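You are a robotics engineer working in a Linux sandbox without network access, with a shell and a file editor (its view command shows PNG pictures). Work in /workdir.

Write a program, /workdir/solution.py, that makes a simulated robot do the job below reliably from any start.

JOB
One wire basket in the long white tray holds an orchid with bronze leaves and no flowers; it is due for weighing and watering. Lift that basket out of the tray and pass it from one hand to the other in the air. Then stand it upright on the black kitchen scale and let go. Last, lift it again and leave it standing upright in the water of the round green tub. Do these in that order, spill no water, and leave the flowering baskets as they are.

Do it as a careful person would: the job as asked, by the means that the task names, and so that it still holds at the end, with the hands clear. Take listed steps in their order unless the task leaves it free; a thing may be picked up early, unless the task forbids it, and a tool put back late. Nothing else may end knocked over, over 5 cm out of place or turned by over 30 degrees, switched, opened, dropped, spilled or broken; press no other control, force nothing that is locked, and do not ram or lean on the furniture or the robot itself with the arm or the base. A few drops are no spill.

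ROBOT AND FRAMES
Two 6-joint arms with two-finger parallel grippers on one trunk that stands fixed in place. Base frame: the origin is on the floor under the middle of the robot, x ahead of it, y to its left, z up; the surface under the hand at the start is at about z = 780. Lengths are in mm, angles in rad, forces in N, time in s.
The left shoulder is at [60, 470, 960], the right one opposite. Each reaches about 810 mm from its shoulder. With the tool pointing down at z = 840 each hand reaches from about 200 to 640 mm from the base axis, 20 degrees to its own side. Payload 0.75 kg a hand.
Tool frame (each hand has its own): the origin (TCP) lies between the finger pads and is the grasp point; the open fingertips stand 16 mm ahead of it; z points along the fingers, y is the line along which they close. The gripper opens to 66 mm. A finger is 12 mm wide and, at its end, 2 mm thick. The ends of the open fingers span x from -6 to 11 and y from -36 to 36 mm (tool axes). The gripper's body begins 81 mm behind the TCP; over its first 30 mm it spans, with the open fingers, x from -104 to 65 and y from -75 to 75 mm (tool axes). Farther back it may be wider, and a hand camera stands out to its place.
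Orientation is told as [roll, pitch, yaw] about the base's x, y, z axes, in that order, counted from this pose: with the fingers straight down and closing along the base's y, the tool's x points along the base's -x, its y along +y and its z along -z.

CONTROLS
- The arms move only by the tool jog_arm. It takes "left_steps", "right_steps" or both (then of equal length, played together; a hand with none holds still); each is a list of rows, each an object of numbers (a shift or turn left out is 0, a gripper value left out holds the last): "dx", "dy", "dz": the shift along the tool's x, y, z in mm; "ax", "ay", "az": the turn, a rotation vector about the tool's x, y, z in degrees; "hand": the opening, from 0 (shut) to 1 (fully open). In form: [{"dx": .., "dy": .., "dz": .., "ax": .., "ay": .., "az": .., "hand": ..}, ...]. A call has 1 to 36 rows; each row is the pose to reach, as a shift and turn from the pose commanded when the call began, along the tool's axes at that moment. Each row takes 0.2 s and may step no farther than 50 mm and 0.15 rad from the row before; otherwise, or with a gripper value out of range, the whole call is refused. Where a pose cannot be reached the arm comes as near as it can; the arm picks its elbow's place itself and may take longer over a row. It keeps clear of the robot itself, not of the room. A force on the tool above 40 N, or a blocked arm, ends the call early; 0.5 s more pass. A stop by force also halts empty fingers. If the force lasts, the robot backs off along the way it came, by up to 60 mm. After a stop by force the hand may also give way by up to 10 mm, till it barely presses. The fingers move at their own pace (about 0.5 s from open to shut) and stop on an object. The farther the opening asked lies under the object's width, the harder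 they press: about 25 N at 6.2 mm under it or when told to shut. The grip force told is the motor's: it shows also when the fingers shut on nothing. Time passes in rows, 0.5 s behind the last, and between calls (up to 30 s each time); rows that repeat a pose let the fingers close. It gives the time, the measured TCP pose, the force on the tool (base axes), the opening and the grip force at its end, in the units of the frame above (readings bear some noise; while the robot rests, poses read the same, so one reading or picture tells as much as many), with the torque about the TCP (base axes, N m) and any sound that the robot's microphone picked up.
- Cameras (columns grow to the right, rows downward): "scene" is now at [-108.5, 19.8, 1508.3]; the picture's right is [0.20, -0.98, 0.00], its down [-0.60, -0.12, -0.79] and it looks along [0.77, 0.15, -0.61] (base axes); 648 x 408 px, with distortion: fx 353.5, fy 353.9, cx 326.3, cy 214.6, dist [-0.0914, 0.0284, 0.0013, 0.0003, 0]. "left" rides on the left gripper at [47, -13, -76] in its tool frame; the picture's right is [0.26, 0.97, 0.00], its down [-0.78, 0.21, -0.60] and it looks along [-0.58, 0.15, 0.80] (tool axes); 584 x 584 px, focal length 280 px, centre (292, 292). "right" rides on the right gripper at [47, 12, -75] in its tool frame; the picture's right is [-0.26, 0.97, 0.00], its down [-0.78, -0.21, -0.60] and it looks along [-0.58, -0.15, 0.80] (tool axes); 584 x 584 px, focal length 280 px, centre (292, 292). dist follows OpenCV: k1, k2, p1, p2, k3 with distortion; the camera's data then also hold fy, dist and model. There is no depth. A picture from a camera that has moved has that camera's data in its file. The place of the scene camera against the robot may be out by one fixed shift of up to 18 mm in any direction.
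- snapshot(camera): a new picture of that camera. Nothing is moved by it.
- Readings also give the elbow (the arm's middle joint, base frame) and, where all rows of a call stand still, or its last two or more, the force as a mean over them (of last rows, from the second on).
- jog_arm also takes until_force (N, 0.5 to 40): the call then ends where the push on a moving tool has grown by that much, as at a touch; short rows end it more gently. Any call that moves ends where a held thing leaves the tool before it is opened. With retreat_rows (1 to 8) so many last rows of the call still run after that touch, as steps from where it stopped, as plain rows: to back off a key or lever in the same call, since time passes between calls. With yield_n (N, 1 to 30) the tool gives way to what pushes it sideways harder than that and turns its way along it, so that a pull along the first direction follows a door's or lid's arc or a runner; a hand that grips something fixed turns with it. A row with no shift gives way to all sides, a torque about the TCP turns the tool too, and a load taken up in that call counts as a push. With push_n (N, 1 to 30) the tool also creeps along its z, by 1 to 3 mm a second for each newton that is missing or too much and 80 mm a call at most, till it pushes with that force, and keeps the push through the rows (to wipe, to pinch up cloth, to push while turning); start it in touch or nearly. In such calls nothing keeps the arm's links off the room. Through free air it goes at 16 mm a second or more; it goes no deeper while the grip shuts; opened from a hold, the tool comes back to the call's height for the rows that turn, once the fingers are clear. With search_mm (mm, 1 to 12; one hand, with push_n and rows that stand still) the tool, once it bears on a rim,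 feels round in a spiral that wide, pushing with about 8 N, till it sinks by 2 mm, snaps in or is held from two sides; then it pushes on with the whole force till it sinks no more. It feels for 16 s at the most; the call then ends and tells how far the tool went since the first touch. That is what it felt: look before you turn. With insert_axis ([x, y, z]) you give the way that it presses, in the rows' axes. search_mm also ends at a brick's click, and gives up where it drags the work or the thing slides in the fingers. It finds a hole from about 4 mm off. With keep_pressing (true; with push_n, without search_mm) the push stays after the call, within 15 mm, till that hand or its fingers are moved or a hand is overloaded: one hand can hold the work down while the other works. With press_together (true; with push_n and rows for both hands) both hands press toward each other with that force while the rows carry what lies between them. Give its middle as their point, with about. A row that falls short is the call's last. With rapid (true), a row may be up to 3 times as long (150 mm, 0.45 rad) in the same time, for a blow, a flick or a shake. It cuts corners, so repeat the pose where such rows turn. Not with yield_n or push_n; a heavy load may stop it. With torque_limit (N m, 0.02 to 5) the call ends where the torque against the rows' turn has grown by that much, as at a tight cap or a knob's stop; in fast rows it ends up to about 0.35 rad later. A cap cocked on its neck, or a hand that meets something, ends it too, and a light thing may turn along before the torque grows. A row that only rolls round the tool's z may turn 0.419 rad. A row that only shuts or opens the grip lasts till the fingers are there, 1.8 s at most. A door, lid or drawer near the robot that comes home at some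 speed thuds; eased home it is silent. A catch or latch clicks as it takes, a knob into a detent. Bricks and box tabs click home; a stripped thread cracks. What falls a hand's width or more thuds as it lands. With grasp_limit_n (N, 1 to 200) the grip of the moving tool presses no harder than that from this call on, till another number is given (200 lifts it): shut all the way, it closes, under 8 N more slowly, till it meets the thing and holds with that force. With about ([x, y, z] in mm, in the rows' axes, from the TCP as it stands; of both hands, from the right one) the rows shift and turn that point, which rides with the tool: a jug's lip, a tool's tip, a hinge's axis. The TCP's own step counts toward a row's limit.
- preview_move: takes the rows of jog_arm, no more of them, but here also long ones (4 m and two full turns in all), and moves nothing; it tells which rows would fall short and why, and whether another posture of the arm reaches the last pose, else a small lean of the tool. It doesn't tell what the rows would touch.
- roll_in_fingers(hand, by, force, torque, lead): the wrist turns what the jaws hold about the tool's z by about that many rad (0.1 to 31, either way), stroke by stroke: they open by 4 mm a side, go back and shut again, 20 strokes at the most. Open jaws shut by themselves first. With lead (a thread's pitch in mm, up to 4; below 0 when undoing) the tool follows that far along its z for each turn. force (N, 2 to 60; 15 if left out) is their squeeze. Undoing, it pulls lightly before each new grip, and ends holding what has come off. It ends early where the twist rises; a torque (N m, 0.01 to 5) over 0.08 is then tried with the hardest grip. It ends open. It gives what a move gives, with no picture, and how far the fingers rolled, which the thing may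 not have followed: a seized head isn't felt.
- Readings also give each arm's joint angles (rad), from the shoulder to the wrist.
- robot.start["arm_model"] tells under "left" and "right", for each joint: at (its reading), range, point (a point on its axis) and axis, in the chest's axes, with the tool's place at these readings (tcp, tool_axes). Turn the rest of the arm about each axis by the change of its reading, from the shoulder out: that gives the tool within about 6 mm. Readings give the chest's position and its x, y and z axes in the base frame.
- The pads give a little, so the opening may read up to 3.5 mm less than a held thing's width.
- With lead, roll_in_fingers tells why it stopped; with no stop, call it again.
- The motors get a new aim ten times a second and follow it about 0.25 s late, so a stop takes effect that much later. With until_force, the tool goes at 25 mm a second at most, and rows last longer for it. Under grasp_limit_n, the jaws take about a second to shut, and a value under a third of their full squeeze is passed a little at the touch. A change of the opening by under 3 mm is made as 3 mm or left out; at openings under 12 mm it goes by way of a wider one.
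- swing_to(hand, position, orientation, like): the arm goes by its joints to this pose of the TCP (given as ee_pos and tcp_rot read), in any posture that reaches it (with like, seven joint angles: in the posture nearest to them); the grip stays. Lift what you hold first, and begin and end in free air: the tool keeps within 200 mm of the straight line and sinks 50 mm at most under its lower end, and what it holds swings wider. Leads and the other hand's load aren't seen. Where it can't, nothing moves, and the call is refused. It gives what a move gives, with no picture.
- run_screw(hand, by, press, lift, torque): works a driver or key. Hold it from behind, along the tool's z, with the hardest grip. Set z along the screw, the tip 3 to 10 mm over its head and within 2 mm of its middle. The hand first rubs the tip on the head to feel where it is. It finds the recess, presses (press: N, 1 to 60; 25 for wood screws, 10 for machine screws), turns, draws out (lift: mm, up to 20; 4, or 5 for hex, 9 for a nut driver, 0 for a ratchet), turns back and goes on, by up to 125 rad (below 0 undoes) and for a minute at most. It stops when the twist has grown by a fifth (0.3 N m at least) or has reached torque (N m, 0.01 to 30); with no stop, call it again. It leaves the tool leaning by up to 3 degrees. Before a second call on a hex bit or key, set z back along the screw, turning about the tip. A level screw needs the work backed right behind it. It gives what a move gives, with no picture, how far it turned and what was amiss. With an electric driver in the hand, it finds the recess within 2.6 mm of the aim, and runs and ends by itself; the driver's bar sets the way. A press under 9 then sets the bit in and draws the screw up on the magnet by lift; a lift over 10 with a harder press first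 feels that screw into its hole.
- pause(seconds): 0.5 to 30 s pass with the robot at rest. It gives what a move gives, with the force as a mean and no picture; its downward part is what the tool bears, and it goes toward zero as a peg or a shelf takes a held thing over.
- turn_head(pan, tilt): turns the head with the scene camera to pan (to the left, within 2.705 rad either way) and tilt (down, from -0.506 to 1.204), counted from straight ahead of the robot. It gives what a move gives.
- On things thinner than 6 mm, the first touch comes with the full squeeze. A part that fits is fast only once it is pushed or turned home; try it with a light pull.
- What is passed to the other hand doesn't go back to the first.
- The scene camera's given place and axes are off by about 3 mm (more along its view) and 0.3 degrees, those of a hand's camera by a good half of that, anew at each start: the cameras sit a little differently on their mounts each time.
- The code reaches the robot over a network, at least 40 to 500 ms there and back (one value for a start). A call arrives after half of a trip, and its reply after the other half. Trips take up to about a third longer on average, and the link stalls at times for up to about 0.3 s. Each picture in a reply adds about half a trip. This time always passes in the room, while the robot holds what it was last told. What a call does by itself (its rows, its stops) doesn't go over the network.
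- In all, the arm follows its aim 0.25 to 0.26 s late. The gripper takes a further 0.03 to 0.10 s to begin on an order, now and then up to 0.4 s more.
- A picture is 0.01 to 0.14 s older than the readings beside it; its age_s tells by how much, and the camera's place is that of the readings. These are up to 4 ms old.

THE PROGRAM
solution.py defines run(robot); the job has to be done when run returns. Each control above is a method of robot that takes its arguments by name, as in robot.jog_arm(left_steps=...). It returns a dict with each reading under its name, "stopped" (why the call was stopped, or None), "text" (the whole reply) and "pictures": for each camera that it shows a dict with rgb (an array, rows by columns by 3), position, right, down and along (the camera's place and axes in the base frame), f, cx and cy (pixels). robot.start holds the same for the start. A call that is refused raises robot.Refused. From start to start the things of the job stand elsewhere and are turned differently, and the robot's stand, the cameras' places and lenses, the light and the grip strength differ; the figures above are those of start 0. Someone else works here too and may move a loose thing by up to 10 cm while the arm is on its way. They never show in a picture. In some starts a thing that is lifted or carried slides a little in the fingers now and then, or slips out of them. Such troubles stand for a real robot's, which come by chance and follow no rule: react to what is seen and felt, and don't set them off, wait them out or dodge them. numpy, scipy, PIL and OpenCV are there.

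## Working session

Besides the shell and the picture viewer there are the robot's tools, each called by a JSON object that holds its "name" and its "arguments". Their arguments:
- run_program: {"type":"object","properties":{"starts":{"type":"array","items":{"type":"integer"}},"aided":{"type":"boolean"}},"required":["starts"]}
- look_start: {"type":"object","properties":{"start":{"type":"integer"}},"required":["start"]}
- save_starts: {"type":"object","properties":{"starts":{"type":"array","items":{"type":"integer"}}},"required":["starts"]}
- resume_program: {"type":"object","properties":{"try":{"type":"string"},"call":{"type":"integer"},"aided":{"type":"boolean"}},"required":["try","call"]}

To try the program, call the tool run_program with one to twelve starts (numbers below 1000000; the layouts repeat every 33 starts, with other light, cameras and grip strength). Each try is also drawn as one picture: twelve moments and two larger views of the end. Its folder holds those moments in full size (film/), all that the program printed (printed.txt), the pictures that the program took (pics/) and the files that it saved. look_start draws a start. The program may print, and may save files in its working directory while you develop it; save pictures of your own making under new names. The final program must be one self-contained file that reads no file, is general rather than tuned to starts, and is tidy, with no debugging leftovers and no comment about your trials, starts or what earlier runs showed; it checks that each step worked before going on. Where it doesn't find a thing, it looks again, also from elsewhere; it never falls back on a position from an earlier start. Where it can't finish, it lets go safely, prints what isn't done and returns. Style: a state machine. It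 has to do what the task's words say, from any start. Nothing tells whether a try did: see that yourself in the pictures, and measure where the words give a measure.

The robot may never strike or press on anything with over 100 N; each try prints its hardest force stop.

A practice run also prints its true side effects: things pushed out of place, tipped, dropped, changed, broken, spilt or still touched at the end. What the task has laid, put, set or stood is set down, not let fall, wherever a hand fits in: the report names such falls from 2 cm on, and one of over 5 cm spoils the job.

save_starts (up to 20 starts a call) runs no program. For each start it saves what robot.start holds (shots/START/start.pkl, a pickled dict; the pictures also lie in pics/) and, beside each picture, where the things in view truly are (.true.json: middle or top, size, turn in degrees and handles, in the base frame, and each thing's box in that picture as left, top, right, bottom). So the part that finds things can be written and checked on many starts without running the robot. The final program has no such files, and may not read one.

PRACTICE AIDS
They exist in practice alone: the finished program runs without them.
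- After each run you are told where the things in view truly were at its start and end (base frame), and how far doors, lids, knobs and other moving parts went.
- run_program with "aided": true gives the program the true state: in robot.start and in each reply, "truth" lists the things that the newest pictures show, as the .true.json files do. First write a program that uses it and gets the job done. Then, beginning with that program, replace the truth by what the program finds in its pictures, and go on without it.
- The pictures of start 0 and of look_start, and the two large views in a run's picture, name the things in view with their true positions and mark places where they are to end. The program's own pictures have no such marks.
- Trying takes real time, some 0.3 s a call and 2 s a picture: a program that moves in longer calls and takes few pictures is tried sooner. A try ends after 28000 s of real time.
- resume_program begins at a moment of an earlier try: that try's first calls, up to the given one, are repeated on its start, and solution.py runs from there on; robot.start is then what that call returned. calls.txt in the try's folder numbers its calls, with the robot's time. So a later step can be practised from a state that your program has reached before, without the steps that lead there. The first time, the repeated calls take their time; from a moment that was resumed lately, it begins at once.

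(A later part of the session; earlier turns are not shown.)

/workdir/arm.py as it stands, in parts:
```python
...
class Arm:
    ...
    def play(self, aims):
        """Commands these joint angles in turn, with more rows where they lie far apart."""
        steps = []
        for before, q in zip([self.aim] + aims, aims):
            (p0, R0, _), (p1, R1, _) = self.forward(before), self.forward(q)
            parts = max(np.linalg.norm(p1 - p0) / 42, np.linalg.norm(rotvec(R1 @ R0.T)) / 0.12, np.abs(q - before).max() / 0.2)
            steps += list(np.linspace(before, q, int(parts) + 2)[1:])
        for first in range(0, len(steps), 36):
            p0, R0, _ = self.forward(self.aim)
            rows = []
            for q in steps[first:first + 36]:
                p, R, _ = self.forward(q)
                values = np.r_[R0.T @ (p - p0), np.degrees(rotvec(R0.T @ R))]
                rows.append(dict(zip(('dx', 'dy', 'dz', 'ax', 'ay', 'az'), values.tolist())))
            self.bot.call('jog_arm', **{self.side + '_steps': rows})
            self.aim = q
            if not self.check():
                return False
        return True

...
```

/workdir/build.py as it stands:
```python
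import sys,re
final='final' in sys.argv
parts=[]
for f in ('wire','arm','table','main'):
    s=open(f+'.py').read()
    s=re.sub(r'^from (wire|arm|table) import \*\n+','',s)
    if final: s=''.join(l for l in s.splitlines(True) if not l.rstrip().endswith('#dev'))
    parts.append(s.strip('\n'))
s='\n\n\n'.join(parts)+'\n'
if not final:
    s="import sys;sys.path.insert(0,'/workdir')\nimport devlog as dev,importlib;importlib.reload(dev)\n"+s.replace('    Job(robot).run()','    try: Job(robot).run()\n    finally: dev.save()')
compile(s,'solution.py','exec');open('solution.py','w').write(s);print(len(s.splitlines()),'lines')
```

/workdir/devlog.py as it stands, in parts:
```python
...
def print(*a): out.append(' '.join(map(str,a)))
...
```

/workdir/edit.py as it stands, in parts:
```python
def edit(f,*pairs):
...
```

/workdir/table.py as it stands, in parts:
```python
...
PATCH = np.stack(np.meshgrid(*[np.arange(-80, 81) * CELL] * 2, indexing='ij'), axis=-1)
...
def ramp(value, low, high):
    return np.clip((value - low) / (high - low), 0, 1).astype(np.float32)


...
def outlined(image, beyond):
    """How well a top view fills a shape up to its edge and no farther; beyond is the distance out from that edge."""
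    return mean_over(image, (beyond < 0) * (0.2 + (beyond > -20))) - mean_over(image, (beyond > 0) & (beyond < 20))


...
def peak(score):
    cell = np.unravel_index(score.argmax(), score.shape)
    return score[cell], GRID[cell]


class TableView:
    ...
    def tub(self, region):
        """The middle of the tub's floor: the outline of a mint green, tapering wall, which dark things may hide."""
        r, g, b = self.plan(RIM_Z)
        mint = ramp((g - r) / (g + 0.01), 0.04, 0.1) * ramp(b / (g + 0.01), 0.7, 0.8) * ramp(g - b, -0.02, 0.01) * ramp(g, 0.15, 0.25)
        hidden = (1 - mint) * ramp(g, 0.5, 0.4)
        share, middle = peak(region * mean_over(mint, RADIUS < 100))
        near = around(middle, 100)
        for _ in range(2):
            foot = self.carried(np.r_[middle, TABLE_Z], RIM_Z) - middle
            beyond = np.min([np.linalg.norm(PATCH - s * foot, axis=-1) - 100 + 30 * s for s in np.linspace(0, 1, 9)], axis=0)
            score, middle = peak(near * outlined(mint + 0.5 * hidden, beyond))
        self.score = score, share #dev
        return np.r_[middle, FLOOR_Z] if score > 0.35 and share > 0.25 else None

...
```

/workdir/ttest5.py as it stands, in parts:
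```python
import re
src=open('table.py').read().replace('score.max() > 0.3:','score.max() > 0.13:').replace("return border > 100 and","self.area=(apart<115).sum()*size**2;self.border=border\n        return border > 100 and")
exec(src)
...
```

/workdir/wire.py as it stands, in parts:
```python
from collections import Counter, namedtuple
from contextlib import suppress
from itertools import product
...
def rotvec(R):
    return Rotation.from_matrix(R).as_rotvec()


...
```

```bash
cd /workdir && cat main.py
```

```text
from table import *

# The neck hold: the fingers close loosely on the wires under the collar, so that the loops cannot pass.
# The foot then hangs a little toward the hand.
NECK, NECK_DIP, NECK_GAP, NECK_SWAY = np.array([-14.0, 0.0, -12.0]), np.radians(-10), 18.5, 10.0
# The ring hold: the fingers pinch the top ring this far above the collar.
RING_HEIGHT, RING_DIP = 32.0, np.radians(15)
# The right hand takes the ring from no smaller heading, so that its wrist stays bent.
TAKING_HEADING = np.radians(80)
OPEN, REACH, ANY_TURN = 66.0, 860.0, 1.5
TABLE_GAZE, TRAY_GAZE = (-0.1, 0.85), (0.45, 0.62)
STEPS = ('lift the basket out of the tray', 'pass it to the other hand', 'stand it on the scale', 'stand it in the tub')
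LIFTED, PASSED, WEIGHED, SOAKING = 1, 2, 3, 4


class Link:
    """Calls the robot and keeps its newest readings."""

    def __init__(self, robot):
        self.robot, self.now = robot, dict(robot.start)

    def call(self, control, **arguments):
        try:
            self.now.update(getattr(self.robot, control)(**arguments))
        except self.robot.Refused as refusal:
            raise Trouble(f'{control} was refused: {refusal}')
        dev.called(self, control, arguments) #dev

    def picture(self, camera):
        self.call('snapshot', camera=camera)
        return self.now['pictures'][camera]


class Job:
    """The state machine: each state does one step, checks it and returns the next state."""

    def __init__(self, robot):
        self.bot = Link(robot)
        self.left, self.right = Arm(self.bot, 'left'), Arm(self.bot, 'right')
        self.hand = self.left
        self.done = 0
        self.way_out = []         # the poses that the left hand has yet to pass once it has handed over
        self.gaze = self.pan = self.tub = None
        self.shift = np.zeros(3)  # from places in the scene picture to places as the right hand reads them
        self.knot = None          # the hanger as last seen, in the base frame
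        self.hold = None          # the hanger in the axes of the hand that holds it
        self.vacant = []          # places where the hand's camera sought the basket in vain
        self.ring_height = RING_HEIGHT

    def run(self):
        state, visits = self.prepare, Counter()
        while state:
            visits[state] += 1
            if visits[state] > (25 if state == self.recover else 8):
                state = self.give_up
            dev.state(self, state) #dev
            try:
                state = state()
            except Trouble as trouble:
                print(f'{state.__name__}: {trouble}')
                dev.note(self, f'TROUBLE {trouble}') #dev
                state = self.recover

    # ---- Seeing

    def search(self, name, find, gaze):
        """Looks with the scene camera, and to the sides if need be, until find has found the thing."""
        for pan, tilt in np.add(gaze, [(0, 0), (0.2, -0.08), (-0.2, 0.08), (0.5, -0.15), (-0.5, -0.15)]).tolist():
            if self.gaze != (pan, tilt):
                self.bot.call('turn_head', pan=pan, tilt=tilt)
                self.gaze = pan, tilt
            view = TableView(self.bot.picture('scene'))
            found = find(view)
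            dev.found(self, name, found, view) #dev
            if found is not None:
                return found
        raise Trouble(f'the {name} is not to be seen')

    def region(self, last):
        """Where a thing is sought: as far round its last place as it may be moved, else wherever the hands reach."""
        if last is None:
            return around(self.left.shoulder, REACH + 150) & around(self.right.shoulder, REACH)
        return around(last, 170)

    def find_pan(self):
        self.pan = self.search('scale', lambda view: view.pan(self.region(self.pan)), TABLE_GAZE)
        return self.pan

    def find_tub(self):
        self.tub = self.search('tub', lambda view: view.tub(self.region(self.tub)), TABLE_GAZE)
        return self.tub

    def standing_basket(self, view):
        """The foot of the flowerless basket. Once lifted, it can only have come down near its way."""
        feet = [foot for foot in view.baskets() if view.flowerless(foot) and self.hand.radius(foot) < REACH]
        if self.done:
            feet = [self.grounded(foot) for foot in feet if np.linalg.norm(foot - self.foot()) < 200]
            fit = view.basket(feet + [self.foot(), self.pan, self.tub], np.arange(0, 2 * np.pi, 0.2))
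            if fit is not None:
                feet.insert(0, self.grounded(fit))
        return min(feet, key=lambda foot: sum(np.linalg.norm(foot - other) < 40 for other in self.vacant), default=None)

    def grounded(self, foot):
        """Where a foot comes to stand from this place."""
        return np.r_[foot[:2], PAN_Z if np.abs(foot - self.pan)[:2].max() < 90 else FLOOR_Z]

    def track(self, arm, reach, twist=0.2, lean=0.1):
        """Finds the hanger anew with a hand's camera. A faint fit counts only near where it was expected, and a far
        one not at all: it may be another basket's. Which way the ring stands is voted on until it is sure."""
        old, gripped = self.knot, arm.gap() < OPEN / 1.5
        view = WireView(self.bot.picture(arm.side), arm.pose(), arm.gap())
        voting = old.lead < 10 and not gripped
        sight = view.find(old.place, old.axes, reach, ANY_TURN if voting else twist, lean)
        lead = old.lead + voting * sight.lead
        if voting and abs(sight.axes[:, 0] @ old.axes[:, 0]) < 0.7:
            lead = abs(old.lead - sight.lead)
            if old.lead > sight.lead:
                sight = view.find(sight.place, old.axes, 8, 0.3, lean)
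        if gripped:  # little of the hanger shows then, so its distance is better taken from the grip
            ray, ahead = sight.place - view.place, arm.pose()[1][:, 2]
            sight = sight._replace(place=view.place + ray * ((old.place - view.place) @ ahead) / (ray @ ahead))
        moved = np.linalg.norm(sight.place - old.place)
        seen = moved < reach + 25 and sight.share > (np.interp(moved, [6, 30], [0.27, 0.5]) if moved < reach else 0.55)
        dev.seen(self, arm, sight, seen, (old.place, old.axes, reach, ANY_TURN if voting else twist, lean)) #dev
        if seen:
            self.knot = sight._replace(lead=lead)
        return seen

    def expect(self, foot):
        """Assumes an upright basket of unknown turn on this foot."""
        self.knot = Sight(foot - FOOT[2] * UP, np.eye(3), 0.0, 0.0)

    def yaw(self):
        return bearing(self.knot.axes[:, 0])

    def foot(self):
        return self.knot.place + turn(self.yaw() * UP) @ FOOT

    def spread(self):
        """The angle from the left hand's heading to the right hand's at which the ring can be pinched."""
        R = self.left.pose()[1]
        ring = wrap(bearing(R @ self.hold[1][:, 0]) + RING_TURN - bearing(R[:, 2]), np.pi)
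        return np.pi + np.clip(ring, np.radians(-47), np.radians(25))

    def before_ring(self, heading, back):
        """The right hand's pose that lies so far short of the ring hold."""
        p = self.knot.place + self.ring_height * self.knot.axes[:, 2] + (4 - back) * level(heading)[:, 2]
        return p, level(heading, RING_DIP)

    def calibrate(self, z):
        """Learns from the basket, with its foot at height z, how the scene camera's places lie to the hand's."""
        view, spread = TableView(self.bot.picture('scene')), np.linspace(-1, 1, 5)
        twists, leans = (0.3 * spread, 0.1 * spread) if self.hold else (0.2 * spread, [0])
        foot = view.basket([np.r_[(self.foot() - self.shift)[:2], z]], self.yaw() + twists, leans)
        dev.found(self, 'rim', foot, view) #dev
        if foot is not None:
            self.shift = np.clip(self.foot() - foot, -50, 50)

    def in_axes(self, arm):
        """The hanger's place and axes as seen from a hand."""
        p, R = arm.pose()
        return R.T @ (self.knot.place - p), R.T @ self.knot.axes

    def place_in(self, arm, hold):
        p, R = arm.pose()
        self.knot = self.knot._replace(place=p + R @ hold[0], axes=R @ hold[1])

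    def follow_hand(self):
        """Moves the expected hanger along with the hand that holds it."""
        self.place_in(self.hand, self.hold)

    def holds(self, arm, hold):
        """Whether a hand still has the hanger: its fingers feel it, or its camera sees it hang loosely in them."""
        self.place_in(arm, hold)
        if arm.feels() or arm.pinching():
            return arm.feels()
        return self.track(arm, 25, 0.4, 0.15) and np.linalg.norm(self.in_axes(arm)[0] - hold[0]) < 25

    def holding(self):
        return self.holds(self.hand, self.hold)

    # ---- Moving

    def carry(self, p, R):
        """Carries the basket along a straight line in growing hops, and feels for it after each."""
        for hop in range(60, 600, 60):
            p0, R0 = self.hand.pose()
            share = min(1.0, hop / max(np.linalg.norm(p - p0), 1))
            self.hand.move(p0 + share * (p - p0), turn(share * rotvec(R @ R0.T)) @ R0, step=20)
            if not self.holding():
                raise Trouble('the basket slipped out')
            if share == 1:
                return

    def hover(self, place, find):
        """Brings the held basket over a thing's last place and looks whether that is still there."""
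        for _ in range(4):
            self.follow_hand()
            (p, R), foot = self.hand.pose(), self.foot()
            goal = np.r_[(place + self.shift + NECK_SWAY * R[:, 2] * (not self.hand.pinching()))[:2], foot[2]]
            radial = bearing(goal - self.hand.shoulder)
            swing = turn((radial + np.clip(bearing(R[:, 2]) - radial, -0.35, 0.35) - bearing(R[:, 2])) * UP)
            self.carry(goal + swing @ (p - foot), swing @ R)
            self.hand.move(goal + swing @ (p - foot), swing @ R, within=4)
            last = place
            try:
                place = find()
            except Trouble:
                self.hand.back_off(130)
                place = find()
                continue
            if np.linalg.norm(place - last) < 10:
                return
        raise Trouble('the place for the basket keeps changing')

    def set_down(self, z):
        """Lowers the held basket onto a surface at height z, lets go and checks that it stands upright."""
        self.follow_hand()
        touched = self.hand.lower(self.foot()[2] - z + 50)
        self.follow_hand()
        dev.note(self, f'touched {touched} at {self.foot()[2] - z:.1f} shift {self.shift}') #dev
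        if not touched or self.foot()[2] > z + 35:
            raise Trouble('the basket met something too early' if touched else 'the basket did not touch down')
        self.let_go()
        self.knot = self.knot._replace(axes=turn(self.yaw() * UP))
        if not self.track(self.hand, 50, 0.5) or self.knot.axes[2, 2] < np.cos(0.18) or abs(self.foot()[2] - z) > 35:
            raise Trouble('the basket does not stand upright')

    def let_go(self):
        self.hand.grip(1)
        self.hold = None
        self.hand.back_off(110)

    # ---- States

    def prepare(self):
        """Takes the right hand out of the view and finds the scale and the tub."""
        self.right.park()
        self.find_pan()
        self.find_tub()
        return self.locate

    def locate(self):
        """Finds the basket with the scene camera. If it is hidden, the hand's camera will try its last place."""
        self.hand.park()
        in_tray = self.knot is None or self.foot()[1] > self.pan[1] + 120
        try:
            self.expect(self.search('basket', self.standing_basket, TRAY_GAZE if in_tray else TABLE_GAZE))
        except Trouble:
            if self.knot is None:
                raise
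        return self.approach

    def approach(self):
        """Brings the hand's camera in front of the hanger and finds it there."""
        heading = bearing(self.knot.place - self.hand.shoulder)
        self.hand.ready(heading)
        back = np.clip(self.hand.radius(self.knot.place) - 420, 120, 170)
        for aside, enough in ((0, 0.7), (0.25, 0.55)):
            R = level(heading + aside, NECK_DIP)
            self.hand.move(self.knot.place - R @ NECK - back * level(heading + aside)[:, 2], R)
            if self.track(self.hand, 70) and self.knot.share > enough:
                return self.grasp
        self.vacant.append(self.foot())
        return self.locate

    def grasp(self):
        """Moves the fingers round the neck, looking on the way, and closes them on two of its flat sides."""
        radial = bearing(self.knot.place - self.hand.shoulder)
        limit = np.interp(self.hand.radius(self.knot.place), [760, 790], [0.35, 0])
        heading = radial + np.clip(wrap(self.yaw() + np.pi / 4 - radial, np.pi / 2), -limit, limit)
        R = level(heading, NECK_DIP)
        for back in (100, 45, 0, 0, 0):
            self.hand.move(self.knot.place - R @ NECK - back * level(heading)[:, 2], R, within=None if back else 2)
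            if not self.track(self.hand, 35):
                raise Trouble('the hanger is no longer where it was')
            p, axes = self.hand.pose()
            miss = np.linalg.norm(axes.T @ (self.knot.place - p) - NECK)
            if miss < 4:
                break
        if miss > 9:
            raise Trouble('the fingers do not get round the neck')
        self.hand.grip(NECK_GAP / OPEN)
        askew = wrap(self.yaw() + np.pi / 4 - heading, np.pi / 2)  # the fingers turn most of this out
        self.knot = self.knot._replace(axes=turn(-0.6 * askew * UP) @ self.knot.axes)
        self.hold = self.in_axes(self.hand)
        if self.hand.gap() > NECK_GAP + 12 or not self.holding():
            self.let_go()
            raise Trouble('the fingers missed the neck')
        return self.lift

    def lift(self):
        """Raises the basket clear of the tray's or the tub's rim."""
        self.follow_hand()
        by_the_tub = self.done == WEIGHED or np.linalg.norm((self.foot() - self.tub)[:2]) < 170
        rise = (RIM_Z + 35 if by_the_tub else FLOOR_Z + 95) - self.foot()[2]
        self.hand.rise(max(rise, 0))
        if not self.holding():
            raise Trouble('the basket did not come up')
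        self.done = max(self.done, LIFTED)
        return {LIFTED: self.fold, PASSED: self.weigh, WEIGHED: self.soak}[self.done]

    def fold(self):
        """Brings the load in from far out: first round the wrist, clear of the tub, then by folding the arm."""
        with suppress(Trouble):
            self.find_pan()
            self.find_tub()
        for _ in range(12):
            (p, R), elbow = self.left.pose(), self.left.joints()[ELBOW]
            wrist = p - HAND_LENGTH * R[:, 2] - self.left.shoulder
            clear = (self.tub[1] + HAND_LENGTH + 195 - self.left.shoulder[1]) / np.linalg.norm(wrist[:2])
            waist = max(np.arcsin(np.clip(clear, -1, 1)) - bearing(wrist), 0)
            yaw = bearing(wrist) + waist - 1.5 - bearing(R[:, 2])
            if elbow > (BENT if yaw < -0.3 else 1.02):
                return self.present
            if yaw < -0.3:
                self.left.flex(waist=waist * self.left.axes[WAIST][2], yaw=yaw)
            else:
                self.left.draw_in()
            if not self.holding():
                raise Trouble('the basket slipped out')
        raise Trouble('the arm does not fold')

    def present(self):
        """Holds the basket in the air over the scale, with its top ring turned edge-on to the right hand."""
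        self.follow_hand()
        if self.track(self.left, 15, 0.2, 0.15):
            self.hold = self.in_axes(self.left)[0], self.hold[1]
        R = level(max(self.spread() / 2 - 0.08, TAKING_HEADING) - self.spread(), NECK_DIP)
        meeting = self.pan + np.clip([400, 0, PAN_Z] - self.pan, [-70, -15, 0], [0, 15, 0])
        p = meeting + (55 - FOOT[2]) * UP - R @ self.hold[0]
        self.carry(np.r_[p[:2], np.clip(self.left.pose()[0][2], p[2], p[2] + 30)], R)
        self.carry(p, R)
        return self.take

    def take(self):
        """Pinches the top ring with the right hand."""
        heading = bearing(self.left.pose()[1][:, 2]) + self.spread()
        self.follow_hand()
        for aside in (0, -0.3):
            self.right.move(*self.before_ring(heading + aside, 140))
            if self.track(self.right, 80, 0.3, 0.15):
                break
        else:
            raise Trouble('the right hand does not see the hanger')
        for back, reach in ((75, 25), (35, 15), (0, 10), (0, 10)):
            self.right.move(*self.before_ring(heading, back), within=None if back else 2)
            if not self.track(self.right, reach, 0.3, 0.15) and back > 35:
                raise Trouble('the right hand loses sight of the hanger')
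        self.right.grip(0)
        if self.right.gap() > 5:
            self.ring_height += 3
            raise Trouble('the right hand caught the loops')
        return self.hand_over

    def hand_over(self):
        """Opens the left hand once the right one feels the ring. From then on the basket is the right hand's."""
        R = self.right.pose()[1]
        yaw = self.yaw() + wrap(bearing(R[:, 2]) - self.yaw() - RING_TURN, np.pi)
        pinch = self.in_axes(self.right)[0] * [1, 0, 1], R.T @ turn(yaw * UP)
        if not self.right.feels():
            raise Trouble('the right hand missed the ring')
        self.hold = None
        with suppress(Trouble):
            self.left.grip(1)
        if not self.holds(self.right, pinch):
            raise Trouble('the ring slipped out as the left hand opened')
        self.hand, self.hold, self.done = self.right, pinch, PASSED
        self.way_out = [self.left.behind(110), (self.left.shoulder + [340, -110, 160], level(np.radians(-40)))]
        return self.withdraw

    def withdraw(self):
        """Takes the left hand out of the way."""
        if self.left.gap() < OPEN - 3:
            self.left.grip(1)
        while self.way_out:
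            self.left.move(*self.way_out[0], step=25)
            del self.way_out[0]
        return self.weigh

    def weigh(self):
        """Stands the basket on the scale and leaves it alone for a moment."""
        if not self.holding():
            raise Trouble('the basket slipped out')
        self.calibrate(self.foot()[2])
        self.hover(self.pan, self.find_pan)
        self.set_down(PAN_Z)
        self.bot.call('pause', seconds=2)
        self.find_pan()
        self.calibrate(PAN_Z)
        if np.abs(self.foot() - self.shift - self.pan)[:2].max() > 38:
            raise Trouble('the basket is not on the middle of the scale')
        self.done = WEIGHED
        return self.grasp

    def soak(self):
        """Stands the basket in the tub."""
        self.hover(self.tub, self.find_tub)
        self.set_down(FLOOR_Z)
        return self.finish

    def finish(self):
        """Takes the hand clear and checks that the basket is in the tub."""
        self.right.back_off(30)
        p, R = self.right.pose()
        self.right.move(p + 130 * UP, level(bearing(R[:, 2])))
        self.find_tub()
        self.calibrate(FLOOR_Z)
        dev.note(self, f'off the middle {self.foot() - self.shift - self.tub}') #dev
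        if np.linalg.norm((self.foot() - self.shift - self.tub)[:2]) > 55:
            raise Trouble('the basket is not in the tub')
        self.done = SOAKING
        print('The basket has been passed, weighed and stands in the tub.')

    def recover(self):
        """Goes on with the basket if it is still held; else draws back and looks for it below."""
        if self.tub is None:
            return self.prepare
        if self.knot is None:
            return self.locate
        if self.hand is self.left and np.linalg.norm(self.right.pose()[0] - self.left.pose()[0]) < 200:
            self.right.grip(1)
            self.right.back_off(110)
            self.right.park()
        if self.way_out:
            return self.withdraw
        if self.hold:
            if self.holding():
                return self.lift
            self.follow_hand()
        self.hand.grip(1)
        self.hold = None
        self.hand.back_off(max(0, 150 - np.linalg.norm((self.knot.place - self.hand.pose()[0])[:2])))
        self.expect(self.grounded(self.foot()))
        return self.locate

    def give_up(self):
        """Sets a held basket down, frees the hands and tells what is left."""
        try:
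            if self.hold:
                self.follow_hand()
                self.hand.lower(self.foot()[2] - TABLE_Z + 20)
                self.let_go()
        except Trouble as trouble:
            print(f'letting go: {trouble}')
        print('Not done: ' + '; '.join(STEPS[self.done:]) + '.')


def run(robot):
    Job(robot).run()
```

```bash
cd /workdir && cat edit.py && python3 build.py final && awk 'length>120{print FILENAME": "FNR": "length}' solution.py && python3 -m pyflakes solution.py; python3 -m pycodestyle --max-line-length=120 solution.py 2>&1 | head; python3 - <<'E'
import ast,re,collections
s=open('solution.py').read()
t=ast.parse(s)
names=[]
for n in ast.walk(t):
    if isinstance(n,(ast.FunctionDef,ast.ClassDef)): names.append(n.name)
    if isinstance(n,ast.Name) and isinstance(n.ctx,ast.Store): names.append(n.id)
    if isinstance(n,ast.Attribute) and isinstance(n.ctx,ast.Store): names.append(n.attr)
    if isinstance(n,ast.alias): names.append(n.asname or n.name)
for n in sorted(set(names)):
    c=len(re.findall(r'\b'+re.escape(n)+r'\b',s))
    if c<2: print('once:',n)
E
```

```text
def edit(f,*pairs):
    s=open(f).read()
    for p in pairs:
        if len(p)==2:
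            assert s.count(p[0])==1,(f,s.count(p[0]),p[0][:70]);s=s.replace(*p)
        else:
            assert s.count(p[0])==1,(f,s.count(p[0]),p[0][:70]);a=s.index(p[0]);b=s.index(p[1],a) if p[1] else len(s);s=s[:a]+p[2]+s[b:]
    open(f,'w').write(s)
1064 lines
solution.py: 382: 127
solution.py: 567: 134
solution.py: 573: 125
python3.13: No module named pycodestyle
python3.13: No module named pyflakes
```

```bash
cd /workdir && mkdir -p bak3 && cp wire.py arm.py table.py main.py bak3/ && python3 - <<'E'
from edit import edit
edit('wire.py',("from collections import Counter, namedtuple\n",
'''"""Takes the flowerless orchid's basket from the tray to the scale and on into the tub.

The scene camera finds the basket, the scale and the tub. The hands' cameras fit a wire model to the basket's hanger
and guide the fingers: the left hand lifts the basket by the hanger's neck, the right hand takes it over in the air
by the top ring, stands it on the scale, lets go, takes it again by the neck and stands it in the tub.
Lengths are in mm and angles in rad.
"""
from collections import Counter, namedtuple
'''))
edit('arm.py',("""            parts = max(np.linalg.norm(p1 - p0) / 42, np.linalg.norm(rotvec(R1 @ R0.T)) / 0.12, np.abs(q - before).max() / 0.2)
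""","""            shift, angle = np.linalg.norm(p1 - p0), np.linalg.norm(rotvec(R1 @ R0.T))
            parts = max(shift / 42, angle / 0.12, np.abs(q - before).max() / 0.2)
"""))
edit('table.py',("""        mint = ramp((g - r) / (g + 0.01), 0.04, 0.1) * ramp(b / (g + 0.01), 0.7, 0.8) * ramp(g - b, -0.02, 0.01) * ramp(g, 0.15, 0.25)
""","""        mint = ramp((g - r) / (g + 0.01), 0.04, 0.1) * ramp(b / (g + 0.01), 0.7, 0.8)
        mint *= ramp(g - b, -0.02, 0.01) * ramp(g, 0.15, 0.25)
"""),("""            beyond = np.min([np.linalg.norm(PATCH - s * foot, axis=-1) - 100 + 30 * s for s in np.linspace(0, 1, 9)], axis=0)
            score, middle = peak(near * outlined(mint + 0.5 * hidden, beyond))
""","""            rings = [np.linalg.norm(PATCH - s * foot, axis=-1) - 100 + 30 * s for s in np.linspace(0, 1, 9)]
            score, middle = peak(near * outlined(mint + 0.5 * hidden, np.min(rings, axis=0)))
"""))
E
python3 build.py final && awk 'length>120{print FILENAME": "FNR": "length}' solution.py; grep -n "dev\b\|open(\|truth\|pickle" solution.py; head -30 solution.py
```

```text
1073 lines
"""Takes the flowerless orchid's basket from the tray to the scale and on into the tub.

The scene camera finds the basket, the scale and the tub. The hands' cameras fit a wire model to the basket's hanger
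and guide the fingers: the left hand lifts the basket by the hanger's neck, the right hand takes it over in the air
by the top ring, stands it on the scale, lets go, takes it again by the neck and stands it in the tub.
Lengths are in mm and angles in rad.
"""
from collections import Counter, namedtuple
from contextlib import suppress
from itertools import product

import cv2
import numpy as np
from scipy.interpolate import CubicSpline
from scipy.ndimage import map_coordinates
from scipy.spatial.transform import Rotation


def turn(v):
    return Rotation.from_rotvec(v).as_matrix()


def rotvec(R):
    return Rotation.from_matrix(R).as_rotvec()


def unit(v):
    return v / np.linalg.norm(v, axis=-1, keepdims=True)
```

{"name": "run_program", "arguments": {"starts": [66,67,68,69,70,71], "aided": false}}

```text
start 66: the program ran to its end; ended at 217 s after 127 calls; force stops 1, the hardest at 40 N; side effects: none; picture: runs/025_start66/film.png
truly, at the start (base frame, mm): bronze wing basket middle [757.0, 221.0, 914.0], turned 14.0 degrees; kitchen scale pan top [428.0, 20.0, 798.0], turned -90.0 degrees; soak tub top [530.0, -200.0, 784.0], turned -90.0 degrees; kitchen scale tare button middle [324.0, -35.0, 799.0], slid to -0.0 (shut 0.0, open 2.0); kitchen scale middle [410.0, 20.0, 789.0], turned -90.0 degrees; soaking tub middle [530.0, -200.0, 831.0], turned -90.0 degrees; feed meter middle [580.0, 86.0, 788.0], turned -90.0 degrees; feed meter key middle [580.0, 24.0, 797.0], slid to -0.0 (shut 0.0, open 2.0); bronze wing label middle [766.0, 227.0, 928.0], turned to -0.0 degrees (shut -35.0, open 50.0); long orchid leaf middle [707.0, -294.0, 927.0], turned to -0.0 degrees (shut -60.0, open 70.0); long orchid leaf middle [739.0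, -261.0, 938.0], turned to 0.0 degrees (shut -60.0, open 70.0)
truly, at the end (base frame, mm): bronze wing basket middle [545.0, -212.0, 913.0], turned -139.0 degrees; kitchen scale pan top [428.0, 20.0, 798.0], turned -90.0 degrees; soak tub top [530.0, -200.0, 784.0], turned -90.0 degrees; bronze wing label middle [539.0, -220.0, 927.0], turned to -1.8 degrees (shut -35.0, open 50.0); long orchid leaf middle [707.0, -294.0, 927.0], turned to -0.0 degrees (shut -60.0, open 70.0); soaking tub middle [530.0, -200.0, 831.0], turned -90.0 degrees; bronze wing orchid middle [543.0, -214.0, 848.0], turned -139.0 degrees; long orchid leaf middle [739.0, -261.0, 938.0], turned to 0.0 degrees (shut -60.0, open 70.0); long orchid leaf middle [758.0, -280.0, 945.0], turned to 0.0 degrees (shut -60.0, open 70.0); long orchid leaf middle [797.0, -189.0, 1049.0], turned to -0.0 degrees (shut -60.0, open 70.0); long orchid leaf middle [776.0, -289.0, 943.0], turned to 0.1 degrees (shut -60.0, open 70.0); long orchid leaf middle [775.0, -246.0, 938.0], turned to 0.0 degrees (shut -60.0, open 70.0); spiral notebook middle [430.0, -496.0, 787.0], turned -90.0 degrees; long orchid leaf middle [829.0, -200.0, 1000.0], turned to 0.0 degrees (shut -60.0, open 70.0); long orchid leaf middle [833.0, -179.0, 1003.0], turned to 0.0 degrees (shut -60.0, open 70.0); long orchid leaf middle [866.0, -237.0, 1083.0], turned to -0.0 degrees (shut -60.0, open 70.0)
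truly, parts that move: kitchen scale tare button slides from 0 (shut) to 2 (open) mm: -0 at the start, -0 to -0 on the way, -0 at the end; feed meter key slides from 0 (shut) to 2 (open) mm: -0 at the start, -0 to -0 on the way, -0 at the end; bronze wing label turns from -35 (shut) to 50 (open) degrees: -0 at the start, -2.3 to -0 on the way, -1.8 at the end; long orchid leaf turns from -60 (shut) to 70 (open) degrees: -0 at the start, -0 to -0 on the way, -0 at the end; long orchid leaf turns from -60 (shut) to 70 (open) degrees: 0 at the start, 0 to 0 on the way, 0 at the end; long orchid leaf turns from -60 (shut) to 70 (open) degrees: 0 at the start, 0 to 0 on the way, 0 at the end; long orchid leaf turns from -60 (shut) to 70 (open) degrees: -0 at the start, -0 to -0 on the way, -0 at the end; long orchid leaf turns from -60 (shut) to 70 (open) degrees: 0.1 at the start, 0.1 to 0.1 on the way, 0.1 at the end
The basket has been passed, weighed and stands in the tub.

start 67: the program ran to its end; ended at 235 s after 117 calls; force stops 0; side effects: none; picture: runs/025_start67/film.png
truly, at the start (base frame, mm): bronze wing basket middle [771.0, 300.0, 914.0], turned -162.0 degrees; kitchen scale pan top [378.0, 70.0, 798.0], turned -90.0 degrees; soak tub top [480.0, -150.0, 784.0], turned -90.0 degrees; soaking tub middle [480.0, -150.0, 831.0], turned -90.0 degrees; kitchen scale tare button middle [274.0, 15.0, 799.0], slid to -0.0 (shut 0.0, open 2.0); kitchen scale middle [360.0, 70.0, 789.0], turned -90.0 degrees; feed meter middle [530.0, 136.0, 788.0], turned -90.0 degrees; long orchid leaf middle [657.0, -244.0, 927.0], turned to -0.0 degrees (shut -60.0, open 70.0); long orchid leaf middle [689.0, -211.0, 938.0], turned to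 0.0 degrees (shut -60.0, open 70.0); long orchid leaf middle [708.0, -230.0, 945.0], turned to 0.0 degrees (shut -60.0, open 70.0); spiral notebook middle [380.0, -446.0, 787.0], turned -90.0 degrees; long orchid leaf middle [725.0, -196.0, 938.0], turned to 0.0 degrees (shut -60.0, open 70.0); long orchid leaf middle [747.0, -139.0, 1049.0], turned to -0.0 degrees (shut -60.0, open 70.0); long orchid leaf middle [726.0, -239.0, 943.0], turned to 0.1 degrees (shut -60.0, open 70.0); dead leaf middle [669.0, -253.0, 782.0], turned 25.0 degrees; bronze wing label middle [762.0, 293.0, 928.0], turned to -0.0 degrees (shut -35.0, open 50.0)
truly, at the end (base frame, mm): bronze wing basket middle [501.0, -137.0, 913.0], turned 54.0 degrees; kitchen scale pan top [378.0, 70.0, 798.0], turned -90.0 degrees; soak tub top [480.0, -150.0, 784.0], turned -90.0 degrees; bronze wing label middle [505.0, -127.0, 927.0], turned to -0.3 degrees (shut -35.0, open 50.0); long orchid leaf middle [657.0, -244.0, 927.0], turned to -0.0 degrees (shut -60.0, open 70.0); soaking tub middle [480.0, -150.0, 831.0], turned -90.0 degrees; bronze wing orchid middle [497.0, -143.0, 856.0], turned 55.0 degrees; long orchid leaf middle [689.0, -211.0, 938.0], turned to 0.0 degrees (shut -60.0, open 70.0); long orchid leaf middle [708.0, -230.0, 945.0], turned to 0.0 degrees (shut -60.0, open 70.0); long orchid leaf middle [747.0, -139.0, 1049.0], turned to -0.0 degrees (shut -60.0, open 70.0); long orchid leaf middle [726.0, -239.0, 943.0], turned to 0.1 degrees (shut -60.0, open 70.0); long orchid leaf middle [725.0, -196.0, 938.0], turned to 0.0 degrees (shut -60.0, open 70.0); long orchid leaf middle [779.0, -150.0, 1000.0], turned to 0.0 degrees (shut -60.0, open 70.0); long orchid leaf middle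 [783.0, -129.0, 1003.0], turned to 0.0 degrees (shut -60.0, open 70.0); long orchid leaf middle [816.0, -187.0, 1083.0], turned to -0.0 degrees (shut -60.0, open 70.0); spiral notebook middle [380.0, -446.0, 787.0], turned -90.0 degrees
truly, parts that move: kitchen scale tare button slides from 0 (shut) to 2 (open) mm: -0 at the start, -0 to -0 on the way, -0 at the end; long orchid leaf turns from -60 (shut) to 70 (open) degrees: -0 at the start, -0 to -0 on the way, -0 at the end; long orchid leaf turns from -60 (shut) to 70 (open) degrees: 0 at the start, 0 to 0 on the way, 0 at the end; long orchid leaf turns from -60 (shut) to 70 (open) degrees: 0 at the start, 0 to 0 on the way, 0 at the end; long orchid leaf turns from -60 (shut) to 70 (open) degrees: 0 at the start, 0 to 0 on the way, 0 at the end; long orchid leaf turns from -60 (shut) to 70 (open) degrees: -0 at the start, -0 to -0 on the way, -0 at the end; long orchid leaf turns from -60 (shut) to 70 (open) degrees: 0.1 at the start, 0.1 to 0.1 on the way, 0.1 at the end; bronze wing label turns from -35 (shut) to 50 (open) degrees: -0 at the start, -1.1 to -0 on the way, -0.3 at the end
fold: stopped in row 29 (left hand): the held thing left the tool; the commanded pose is now the measured one
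The basket has been passed, weighed and stands in the tub.

start 68: the program ran to its end; ended at 197 s after 112 calls; force stops 0; side effects: none; picture: runs/025_start68/film.png
truly, at the start (base frame, mm): bronze wing basket middle [786.0, 391.0, 914.0], turned 173.0 degrees; kitchen scale pan top [378.0, 70.0, 798.0], turned -90.0 degrees; soak tub top [480.0, -150.0, 784.0], turned -90.0 degrees; kitchen scale tare button middle [274.0, 15.0, 799.0], slid to -0.0 (shut 0.0, open 2.0); soaking tub middle [480.0, -150.0, 831.0], turned -90.0 degrees; kitchen scale middle [360.0, 70.0, 789.0], turned -90.0 degrees; feed meter middle [530.0, 135.0, 788.0], turned -90.0 degrees; long orchid leaf middle [657.0, -244.0, 927.0], turned to -0.0 degrees (shut -60.0, open 70.0); long orchid leaf middle [689.0, -211.0, 938.0], turned to 0.0 degrees (shut -60.0, open 70.0); long orchid leaf middle [747.0, -139.0, 1049.0], turned to -0.0 degrees (shut -60.0, open 70.0); long orchid leaf middle [708.0, -230.0, 945.0], turned to 0.0 degrees (shut -60.0, open 70.0); long orchid leaf middle [725.0, -196.0, 938.0], turned to 0.0 degrees (shut -60.0, open 70.0); long orchid leaf middle [726.0, -239.0, 943.0], turned to 0.1 degrees (shut -60.0, open 70.0); long orchid leaf middle [783.0, -129.0, 1003.0], turned to 0.0 degrees (shut -60.0, open 70.0); long orchid leaf middle [779.0, -150.0, 1000.0], turned to 0.0 degrees (shut -60.0, open 70.0); lava stone middle [668.0, 717.0, 829.0], turned -105.0 degrees
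truly, at the end (base frame, mm): bronze wing basket middle [481.0, -160.0, 913.0], turned 51.0 degrees; kitchen scale pan top [378.0, 70.0, 798.0], turned -90.0 degrees; soak tub top [480.0, -150.0, 784.0], turned -90.0 degrees; bronze wing label middle [485.0, -150.0, 927.0], turned to -0.9 degrees (shut -35.0, open 50.0); long orchid leaf middle [657.0, -244.0, 927.0], turned to -0.0 degrees (shut -60.0, open 70.0); soaking tub middle [480.0, -150.0, 831.0], turned -90.0 degrees; bronze wing orchid middle [483.0, -156.0, 848.0], turned 53.0 degrees; long orchid leaf middle [689.0, -211.0, 938.0], turned to 0.0 degrees (shut -60.0, open 70.0); long orchid leaf middle [708.0, -230.0, 945.0], turned to 0.0 degrees (shut -60.0, open 70.0); long orchid leaf middle [747.0, -139.0, 1049.0], turned to -0.0 degrees (shut -60.0, open 70.0); long orchid leaf middle [726.0, -239.0, 943.0], turned to 0.1 degrees (shut -60.0, open 70.0); long orchid leaf middle [725.0, -196.0, 938.0], turned to 0.0 degrees (shut -60.0, open 70.0); spiral notebook middle [380.0, -447.0, 787.0], turned -90.0 degrees; long orchid leaf middle [779.0, -150.0, 1000.0], turned to 0.0 degrees (shut -60.0, open 70.0); long orchid leaf middle [816.0, -187.0, 1083.0], turned to -0.0 degrees (shut -60.0, open 70.0); long orchid leaf middle [783.0, -129.0, 1003.0], turned to 0.0 degrees (shut -60.0, open 70.0)
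truly, parts that move: kitchen scale tare button slides from 0 (shut) to 2 (open) mm: -0 at the start, -0 to -0 on the way, -0 at the end; long orchid leaf turns from -60 (shut) to 70 (open) degrees: -0 at the start, -0 to -0 on the way, -0 at the end; long orchid leaf turns from -60 (shut) to 70 (open) degrees: 0 at the start, 0 to 0 on the way, 0 at the end; long orchid leaf turns from -60 (shut) to 70 (open) degrees: -0 at the start, -0 to -0 on the way, -0 at the end; long orchid leaf turns from -60 (shut) to 70 (open) degrees: 0 at the start, 0 to 0 on the way, 0 at the end; long orchid leaf turns from -60 (shut) to 70 (open) degrees: 0 at the start, 0 to 0 on the way, 0 at the end; long orchid leaf turns from -60 (shut) to 70 (open) degrees: 0.1 at the start, 0.1 to 0.1 on the way, 0.1 at the end; long orchid leaf turns from -60 (shut) to 70 (open) degrees: 0 at the start, 0 to 0 on the way, 0 at the end
The basket has been passed, weighed and stands in the tub.

start 69: the program ran to its end; ended at 226 s after 123 calls; force stops 0; side effects: none; picture: runs/025_start69/film.png
truly, at the start (base frame, mm): bronze wing basket middle [784.0, 321.0, 914.0], turned -144.0 degrees; kitchen scale pan top [428.0, 20.0, 798.0], turned -90.0 degrees; soak tub top [530.0, -200.0, 784.0], turned -90.0 degrees; kitchen scale tare button middle [324.0, -35.0, 799.0], slid to -0.0 (shut 0.0, open 2.0); kitchen scale middle [410.0, 20.0, 789.0], turned -90.0 degrees; soaking tub middle [530.0, -200.0, 831.0], turned -90.0 degrees; feed meter key middle [580.0, 24.0, 797.0], slid to -0.0 (shut 0.0, open 2.0); feed meter middle [580.0, 86.0, 788.0], turned -90.0 degrees
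truly, at the end (base frame, mm): bronze wing basket middle [536.0, -196.0, 913.0], turned -133.0 degrees; kitchen scale pan top [428.0, 20.0, 798.0], turned -90.0 degrees; bronze wing label middle [531.0, -204.0, 927.0], turned to -2.5 degrees (shut -35.0, open 50.0); long orchid leaf middle [707.0, -294.0, 927.0], turned to -0.0 degrees (shut -60.0, open 70.0); soaking tub middle [530.0, -200.0, 831.0], turned -90.0 degrees; bronze wing orchid middle [533.0, -200.0, 848.0], turned -132.0 degrees; long orchid leaf middle [739.0, -261.0, 938.0], turned to 0.0 degrees (shut -60.0, open 70.0); long orchid leaf middle [758.0, -280.0, 945.0], turned to 0.0 degrees (shut -60.0, open 70.0); long orchid leaf middle [797.0, -189.0, 1049.0], turned to -0.0 degrees (shut -60.0, open 70.0); long orchid leaf middle [776.0, -289.0, 943.0], turned to 0.1 degrees (shut -60.0, open 70.0); long orchid leaf middle [775.0, -246.0, 938.0], turned to 0.0 degrees (shut -60.0, open 70.0); spiral notebook middle [430.0, -496.0, 787.0], turned -90.0 degrees; long orchid leaf middle [829.0, -200.0, 1000.0], turned to 0.0 degrees (shut -60.0, open 70.0); long orchid leaf middle [833.0, -179.0, 1003.0], turned to 0.0 degrees (shut -60.0, open 70.0); long orchid leaf middle [866.0, -237.0, 1083.0], turned to -0.0 degrees (shut -60.0, open 70.0); kitchen scale tare button middle [324.0, -35.0, 799.0], slid to -0.0 (shut 0.0, open 2.0)
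truly, parts that move: kitchen scale tare button slides from 0 (shut) to 2 (open) mm: -0 at the start, -0 to -0 on the way, -0 at the end; feed meter key slides from 0 (shut) to 2 (open) mm: -0 at the start, -0 to -0 on the way, -0 at the end; long orchid leaf turns from -60 (shut) to 70 (open) degrees: -0 at the start, -0 to -0 on the way, -0 at the end; long orchid leaf turns from -60 (shut) to 70 (open) degrees: 0 at the start, 0 to 0 on the way, 0 at the end; long orchid leaf turns from -60 (shut) to 70 (open) degrees: 0 at the start, 0 to 0 on the way, 0 at the end; long orchid leaf turns from -60 (shut) to 70 (open) degrees: -0 at the start, -0 to -0 on the way, -0 at the end; long orchid leaf turns from -60 (shut) to 70 (open) degrees: 0.1 at the start, 0.1 to 0.1 on the way, 0.1 at the end; long orchid leaf turns from -60 (shut) to 70 (open) degrees: 0 at the start, 0 to 0 on the way, 0 at the end
The basket has been passed, weighed and stands in the tub.

start 70: the program ran to its end; ended at 188 s after 115 calls; force stops 0; side effects: none; picture: runs/025_start70/film.png
truly, at the start (base frame, mm): bronze wing basket middle [744.0, 288.0, 914.0], turned -91.0 degrees; kitchen scale pan top [378.0, 70.0, 798.0], turned -90.0 degrees; soak tub top [480.0, -150.0, 784.0], turned -90.0 degrees; kitchen scale tare button middle [274.0, 15.0, 799.0], slid to -0.0 (shut 0.0, open 2.0); soaking tub middle [480.0, -150.0, 831.0], turned -90.0 degrees; kitchen scale middle [360.0, 70.0, 789.0], turned -90.0 degrees; feed meter key middle [530.0, 74.0, 797.0], slid to -0.0 (shut 0.0, open 2.0); feed meter middle [530.0, 135.0, 788.0], turned -90.0 degrees; long orchid leaf middle [657.0, -244.0, 927.0], turned to -0.0 degrees (shut -60.0, open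 70.0); long orchid leaf middle [689.0, -211.0, 938.0], turned to 0.0 degrees (shut -60.0, open 70.0); bronze wing label middle [748.0, 277.0, 928.0], turned to -0.0 degrees (shut -35.0, open 50.0); long orchid leaf middle [708.0, -230.0, 945.0], turned to 0.0 degrees (shut -60.0, open 70.0); long orchid leaf middle [747.0, -139.0, 1049.0], turned to -0.0 degrees (shut -60.0, open 70.0); long orchid leaf middle [725.0, -196.0, 938.0], turned to 0.0 degrees (shut -60.0, open 70.0); long orchid leaf middle [726.0, -239.0, 943.0], turned to 0.1 degrees (shut -60.0, open 70.0); long orchid leaf middle [783.0, -129.0, 1003.0], turned to 0.0 degrees (shut -60.0, open 70.0)
truly, at the end (base frame, mm): bronze wing basket middle [486.0, -165.0, 913.0], turned -141.0 degrees; kitchen scale pan top [378.0, 70.0, 798.0], turned -90.0 degrees; soak tub top [480.0, -150.0, 784.0], turned -90.0 degrees; bronze wing label middle [479.0, -172.0, 927.0], turned to -2.0 degrees (shut -35.0, open 50.0); long orchid leaf middle [657.0, -244.0, 927.0], turned to -0.0 degrees (shut -60.0, open 70.0); bronze wing orchid middle [487.0, -164.0, 852.0], turned -140.0 degrees; soaking tub middle [480.0, -150.0, 831.0], turned -90.0 degrees; long orchid leaf middle [689.0, -211.0, 938.0], turned to 0.0 degrees (shut -60.0, open 70.0); long orchid leaf middle [708.0, -230.0, 945.0], turned to 0.0 degrees (shut -60.0, open 70.0); long orchid leaf middle [747.0, -139.0, 1049.0], turned to -0.0 degrees (shut -60.0, open 70.0); long orchid leaf middle [726.0, -239.0, 943.0], turned to 0.1 degrees (shut -60.0, open 70.0); long orchid leaf middle [725.0, -196.0, 938.0], turned to 0.0 degrees (shut -60.0, open 70.0); spiral notebook middle [380.0, -447.0, 787.0], turned -90.0 degrees; long orchid leaf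 middle [779.0, -150.0, 1000.0], turned to 0.0 degrees (shut -60.0, open 70.0); long orchid leaf middle [783.0, -129.0, 1003.0], turned to 0.0 degrees (shut -60.0, open 70.0); long orchid leaf middle [816.0, -187.0, 1083.0], turned to -0.0 degrees (shut -60.0, open 70.0)
truly, parts that move: kitchen scale tare button slides from 0 (shut) to 2 (open) mm: -0 at the start, -0 to -0 on the way, -0 at the end; feed meter key slides from 0 (shut) to 2 (open) mm: -0 at the start, -0 to -0 on the way, -0 at the end; long orchid leaf turns from -60 (shut) to 70 (open) degrees: -0 at the start, -0 to -0 on the way, -0 at the end; long orchid leaf turns from -60 (shut) to 70 (open) degrees: 0 at the start, 0 to 0 on the way, 0 at the end; bronze wing label turns from -35 (shut) to 50 (open) degrees: -0 at the start, -2.1 to -0 on the way, -2 at the end; long orchid leaf turns from -60 (shut) to 70 (open) degrees: 0 at the start, 0 to 0 on the way, 0 at the end; long orchid leaf turns from -60 (shut) to 70 (open) degrees: -0 at the start, -0 to -0 on the way, -0 at the end; long orchid leaf turns from -60 (shut) to 70 (open) degrees: 0 at the start, 0 to 0 on the way, 0 at the end
The basket has been passed, weighed and stands in the tub.

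start 71: the program ran to its end; ended at 194 s after 111 calls; force stops 0; side effects: none; picture: runs/025_start71/film.png
truly, at the start (base frame, mm): bronze wing basket middle [749.0, 348.0, 914.0], turned -176.0 degrees; kitchen scale pan top [378.0, 70.0, 798.0], turned -90.0 degrees; soak tub top [480.0, -150.0, 784.0], turned -90.0 degrees; kitchen scale tare button middle [274.0, 15.0, 799.0], slid to -0.0 (shut 0.0, open 2.0); soaking tub middle [480.0, -150.0, 831.0], turned -90.0 degrees; kitchen scale middle [360.0, 70.0, 789.0], turned -90.0 degrees; long orchid leaf middle [657.0, -244.0, 927.0], turned to -0.0 degrees (shut -60.0, open 70.0); feed meter middle [530.0, 136.0, 788.0], turned -90.0 degrees; long orchid leaf middle [689.0, -211.0, 938.0], turned to 0.0 degrees (shut -60.0, open 70.0)
truly, at the end (base frame, mm): bronze wing basket middle [489.0, -133.0, 913.0], turned 51.0 degrees; kitchen scale pan top [378.0, 70.0, 798.0], turned -90.0 degrees; bronze wing label middle [494.0, -124.0, 927.0], turned to -1.2 degrees (shut -35.0, open 50.0); long orchid leaf middle [657.0, -244.0, 927.0], turned to -0.0 degrees (shut -60.0, open 70.0); long orchid leaf middle [689.0, -211.0, 938.0], turned to 0.0 degrees (shut -60.0, open 70.0); soaking tub middle [480.0, -150.0, 831.0], turned -90.0 degrees; bronze wing orchid middle [486.0, -138.0, 856.0], turned 51.0 degrees; long orchid leaf middle [708.0, -230.0, 945.0], turned to 0.0 degrees (shut -60.0, open 70.0); long orchid leaf middle [747.0, -139.0, 1049.0], turned to -0.0 degrees (shut -60.0, open 70.0); long orchid leaf middle [726.0, -239.0, 943.0], turned to 0.1 degrees (shut -60.0, open 70.0); long orchid leaf middle [725.0, -196.0, 938.0], turned to 0.0 degrees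 (shut -60.0, open 70.0); long orchid leaf middle [779.0, -150.0, 1000.0], turned to 0.0 degrees (shut -60.0, open 70.0); long orchid leaf middle [783.0, -129.0, 1003.0], turned to 0.0 degrees (shut -60.0, open 70.0); long orchid leaf middle [816.0, -187.0, 1083.0], turned to -0.0 degrees (shut -60.0, open 70.0); spiral notebook middle [380.0, -446.0, 787.0], turned -90.0 degrees; long orchid leaf middle [811.0, -367.0, 1027.0], turned to -0.0 degrees (shut -60.0, open 70.0)
truly, parts that move: kitchen scale tare button slides from 0 (shut) to 2 (open) mm: -0 at the start, -0 to -0 on the way, -0 at the end; long orchid leaf turns from -60 (shut) to 70 (open) degrees: -0 at the start, -0 to -0 on the way, -0 at the end; long orchid leaf turns from -60 (shut) to 70 (open) degrees: 0 at the start, 0 to 0 on the way, 0 at the end; long orchid leaf turns from -60 (shut) to 70 (open) degrees: 0 at the start, 0 to 0 on the way, 0 at the end; plant mister trigger turns from 0 (shut) to 20 (open) degrees: -0 at the start, -0 to -0 on the way, -0 at the end; long orchid leaf turns from -60 (shut) to 70 (open) degrees: 0.1 at the start, 0.1 to 0.1 on the way, 0.1 at the end; long orchid leaf turns from -60 (shut) to 70 (open) degrees: -0 at the start, -0 to -0 on the way, -0 at the end; long orchid leaf turns from -60 (shut) to 70 (open) degrees: 0 at the start, 0 to 0 on the way, 0 at the end
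present: stopped in row 1 (left hand): the held thing left the tool; the commanded pose is now the measured one
The basket has been passed, weighed and stands in the tub.
```

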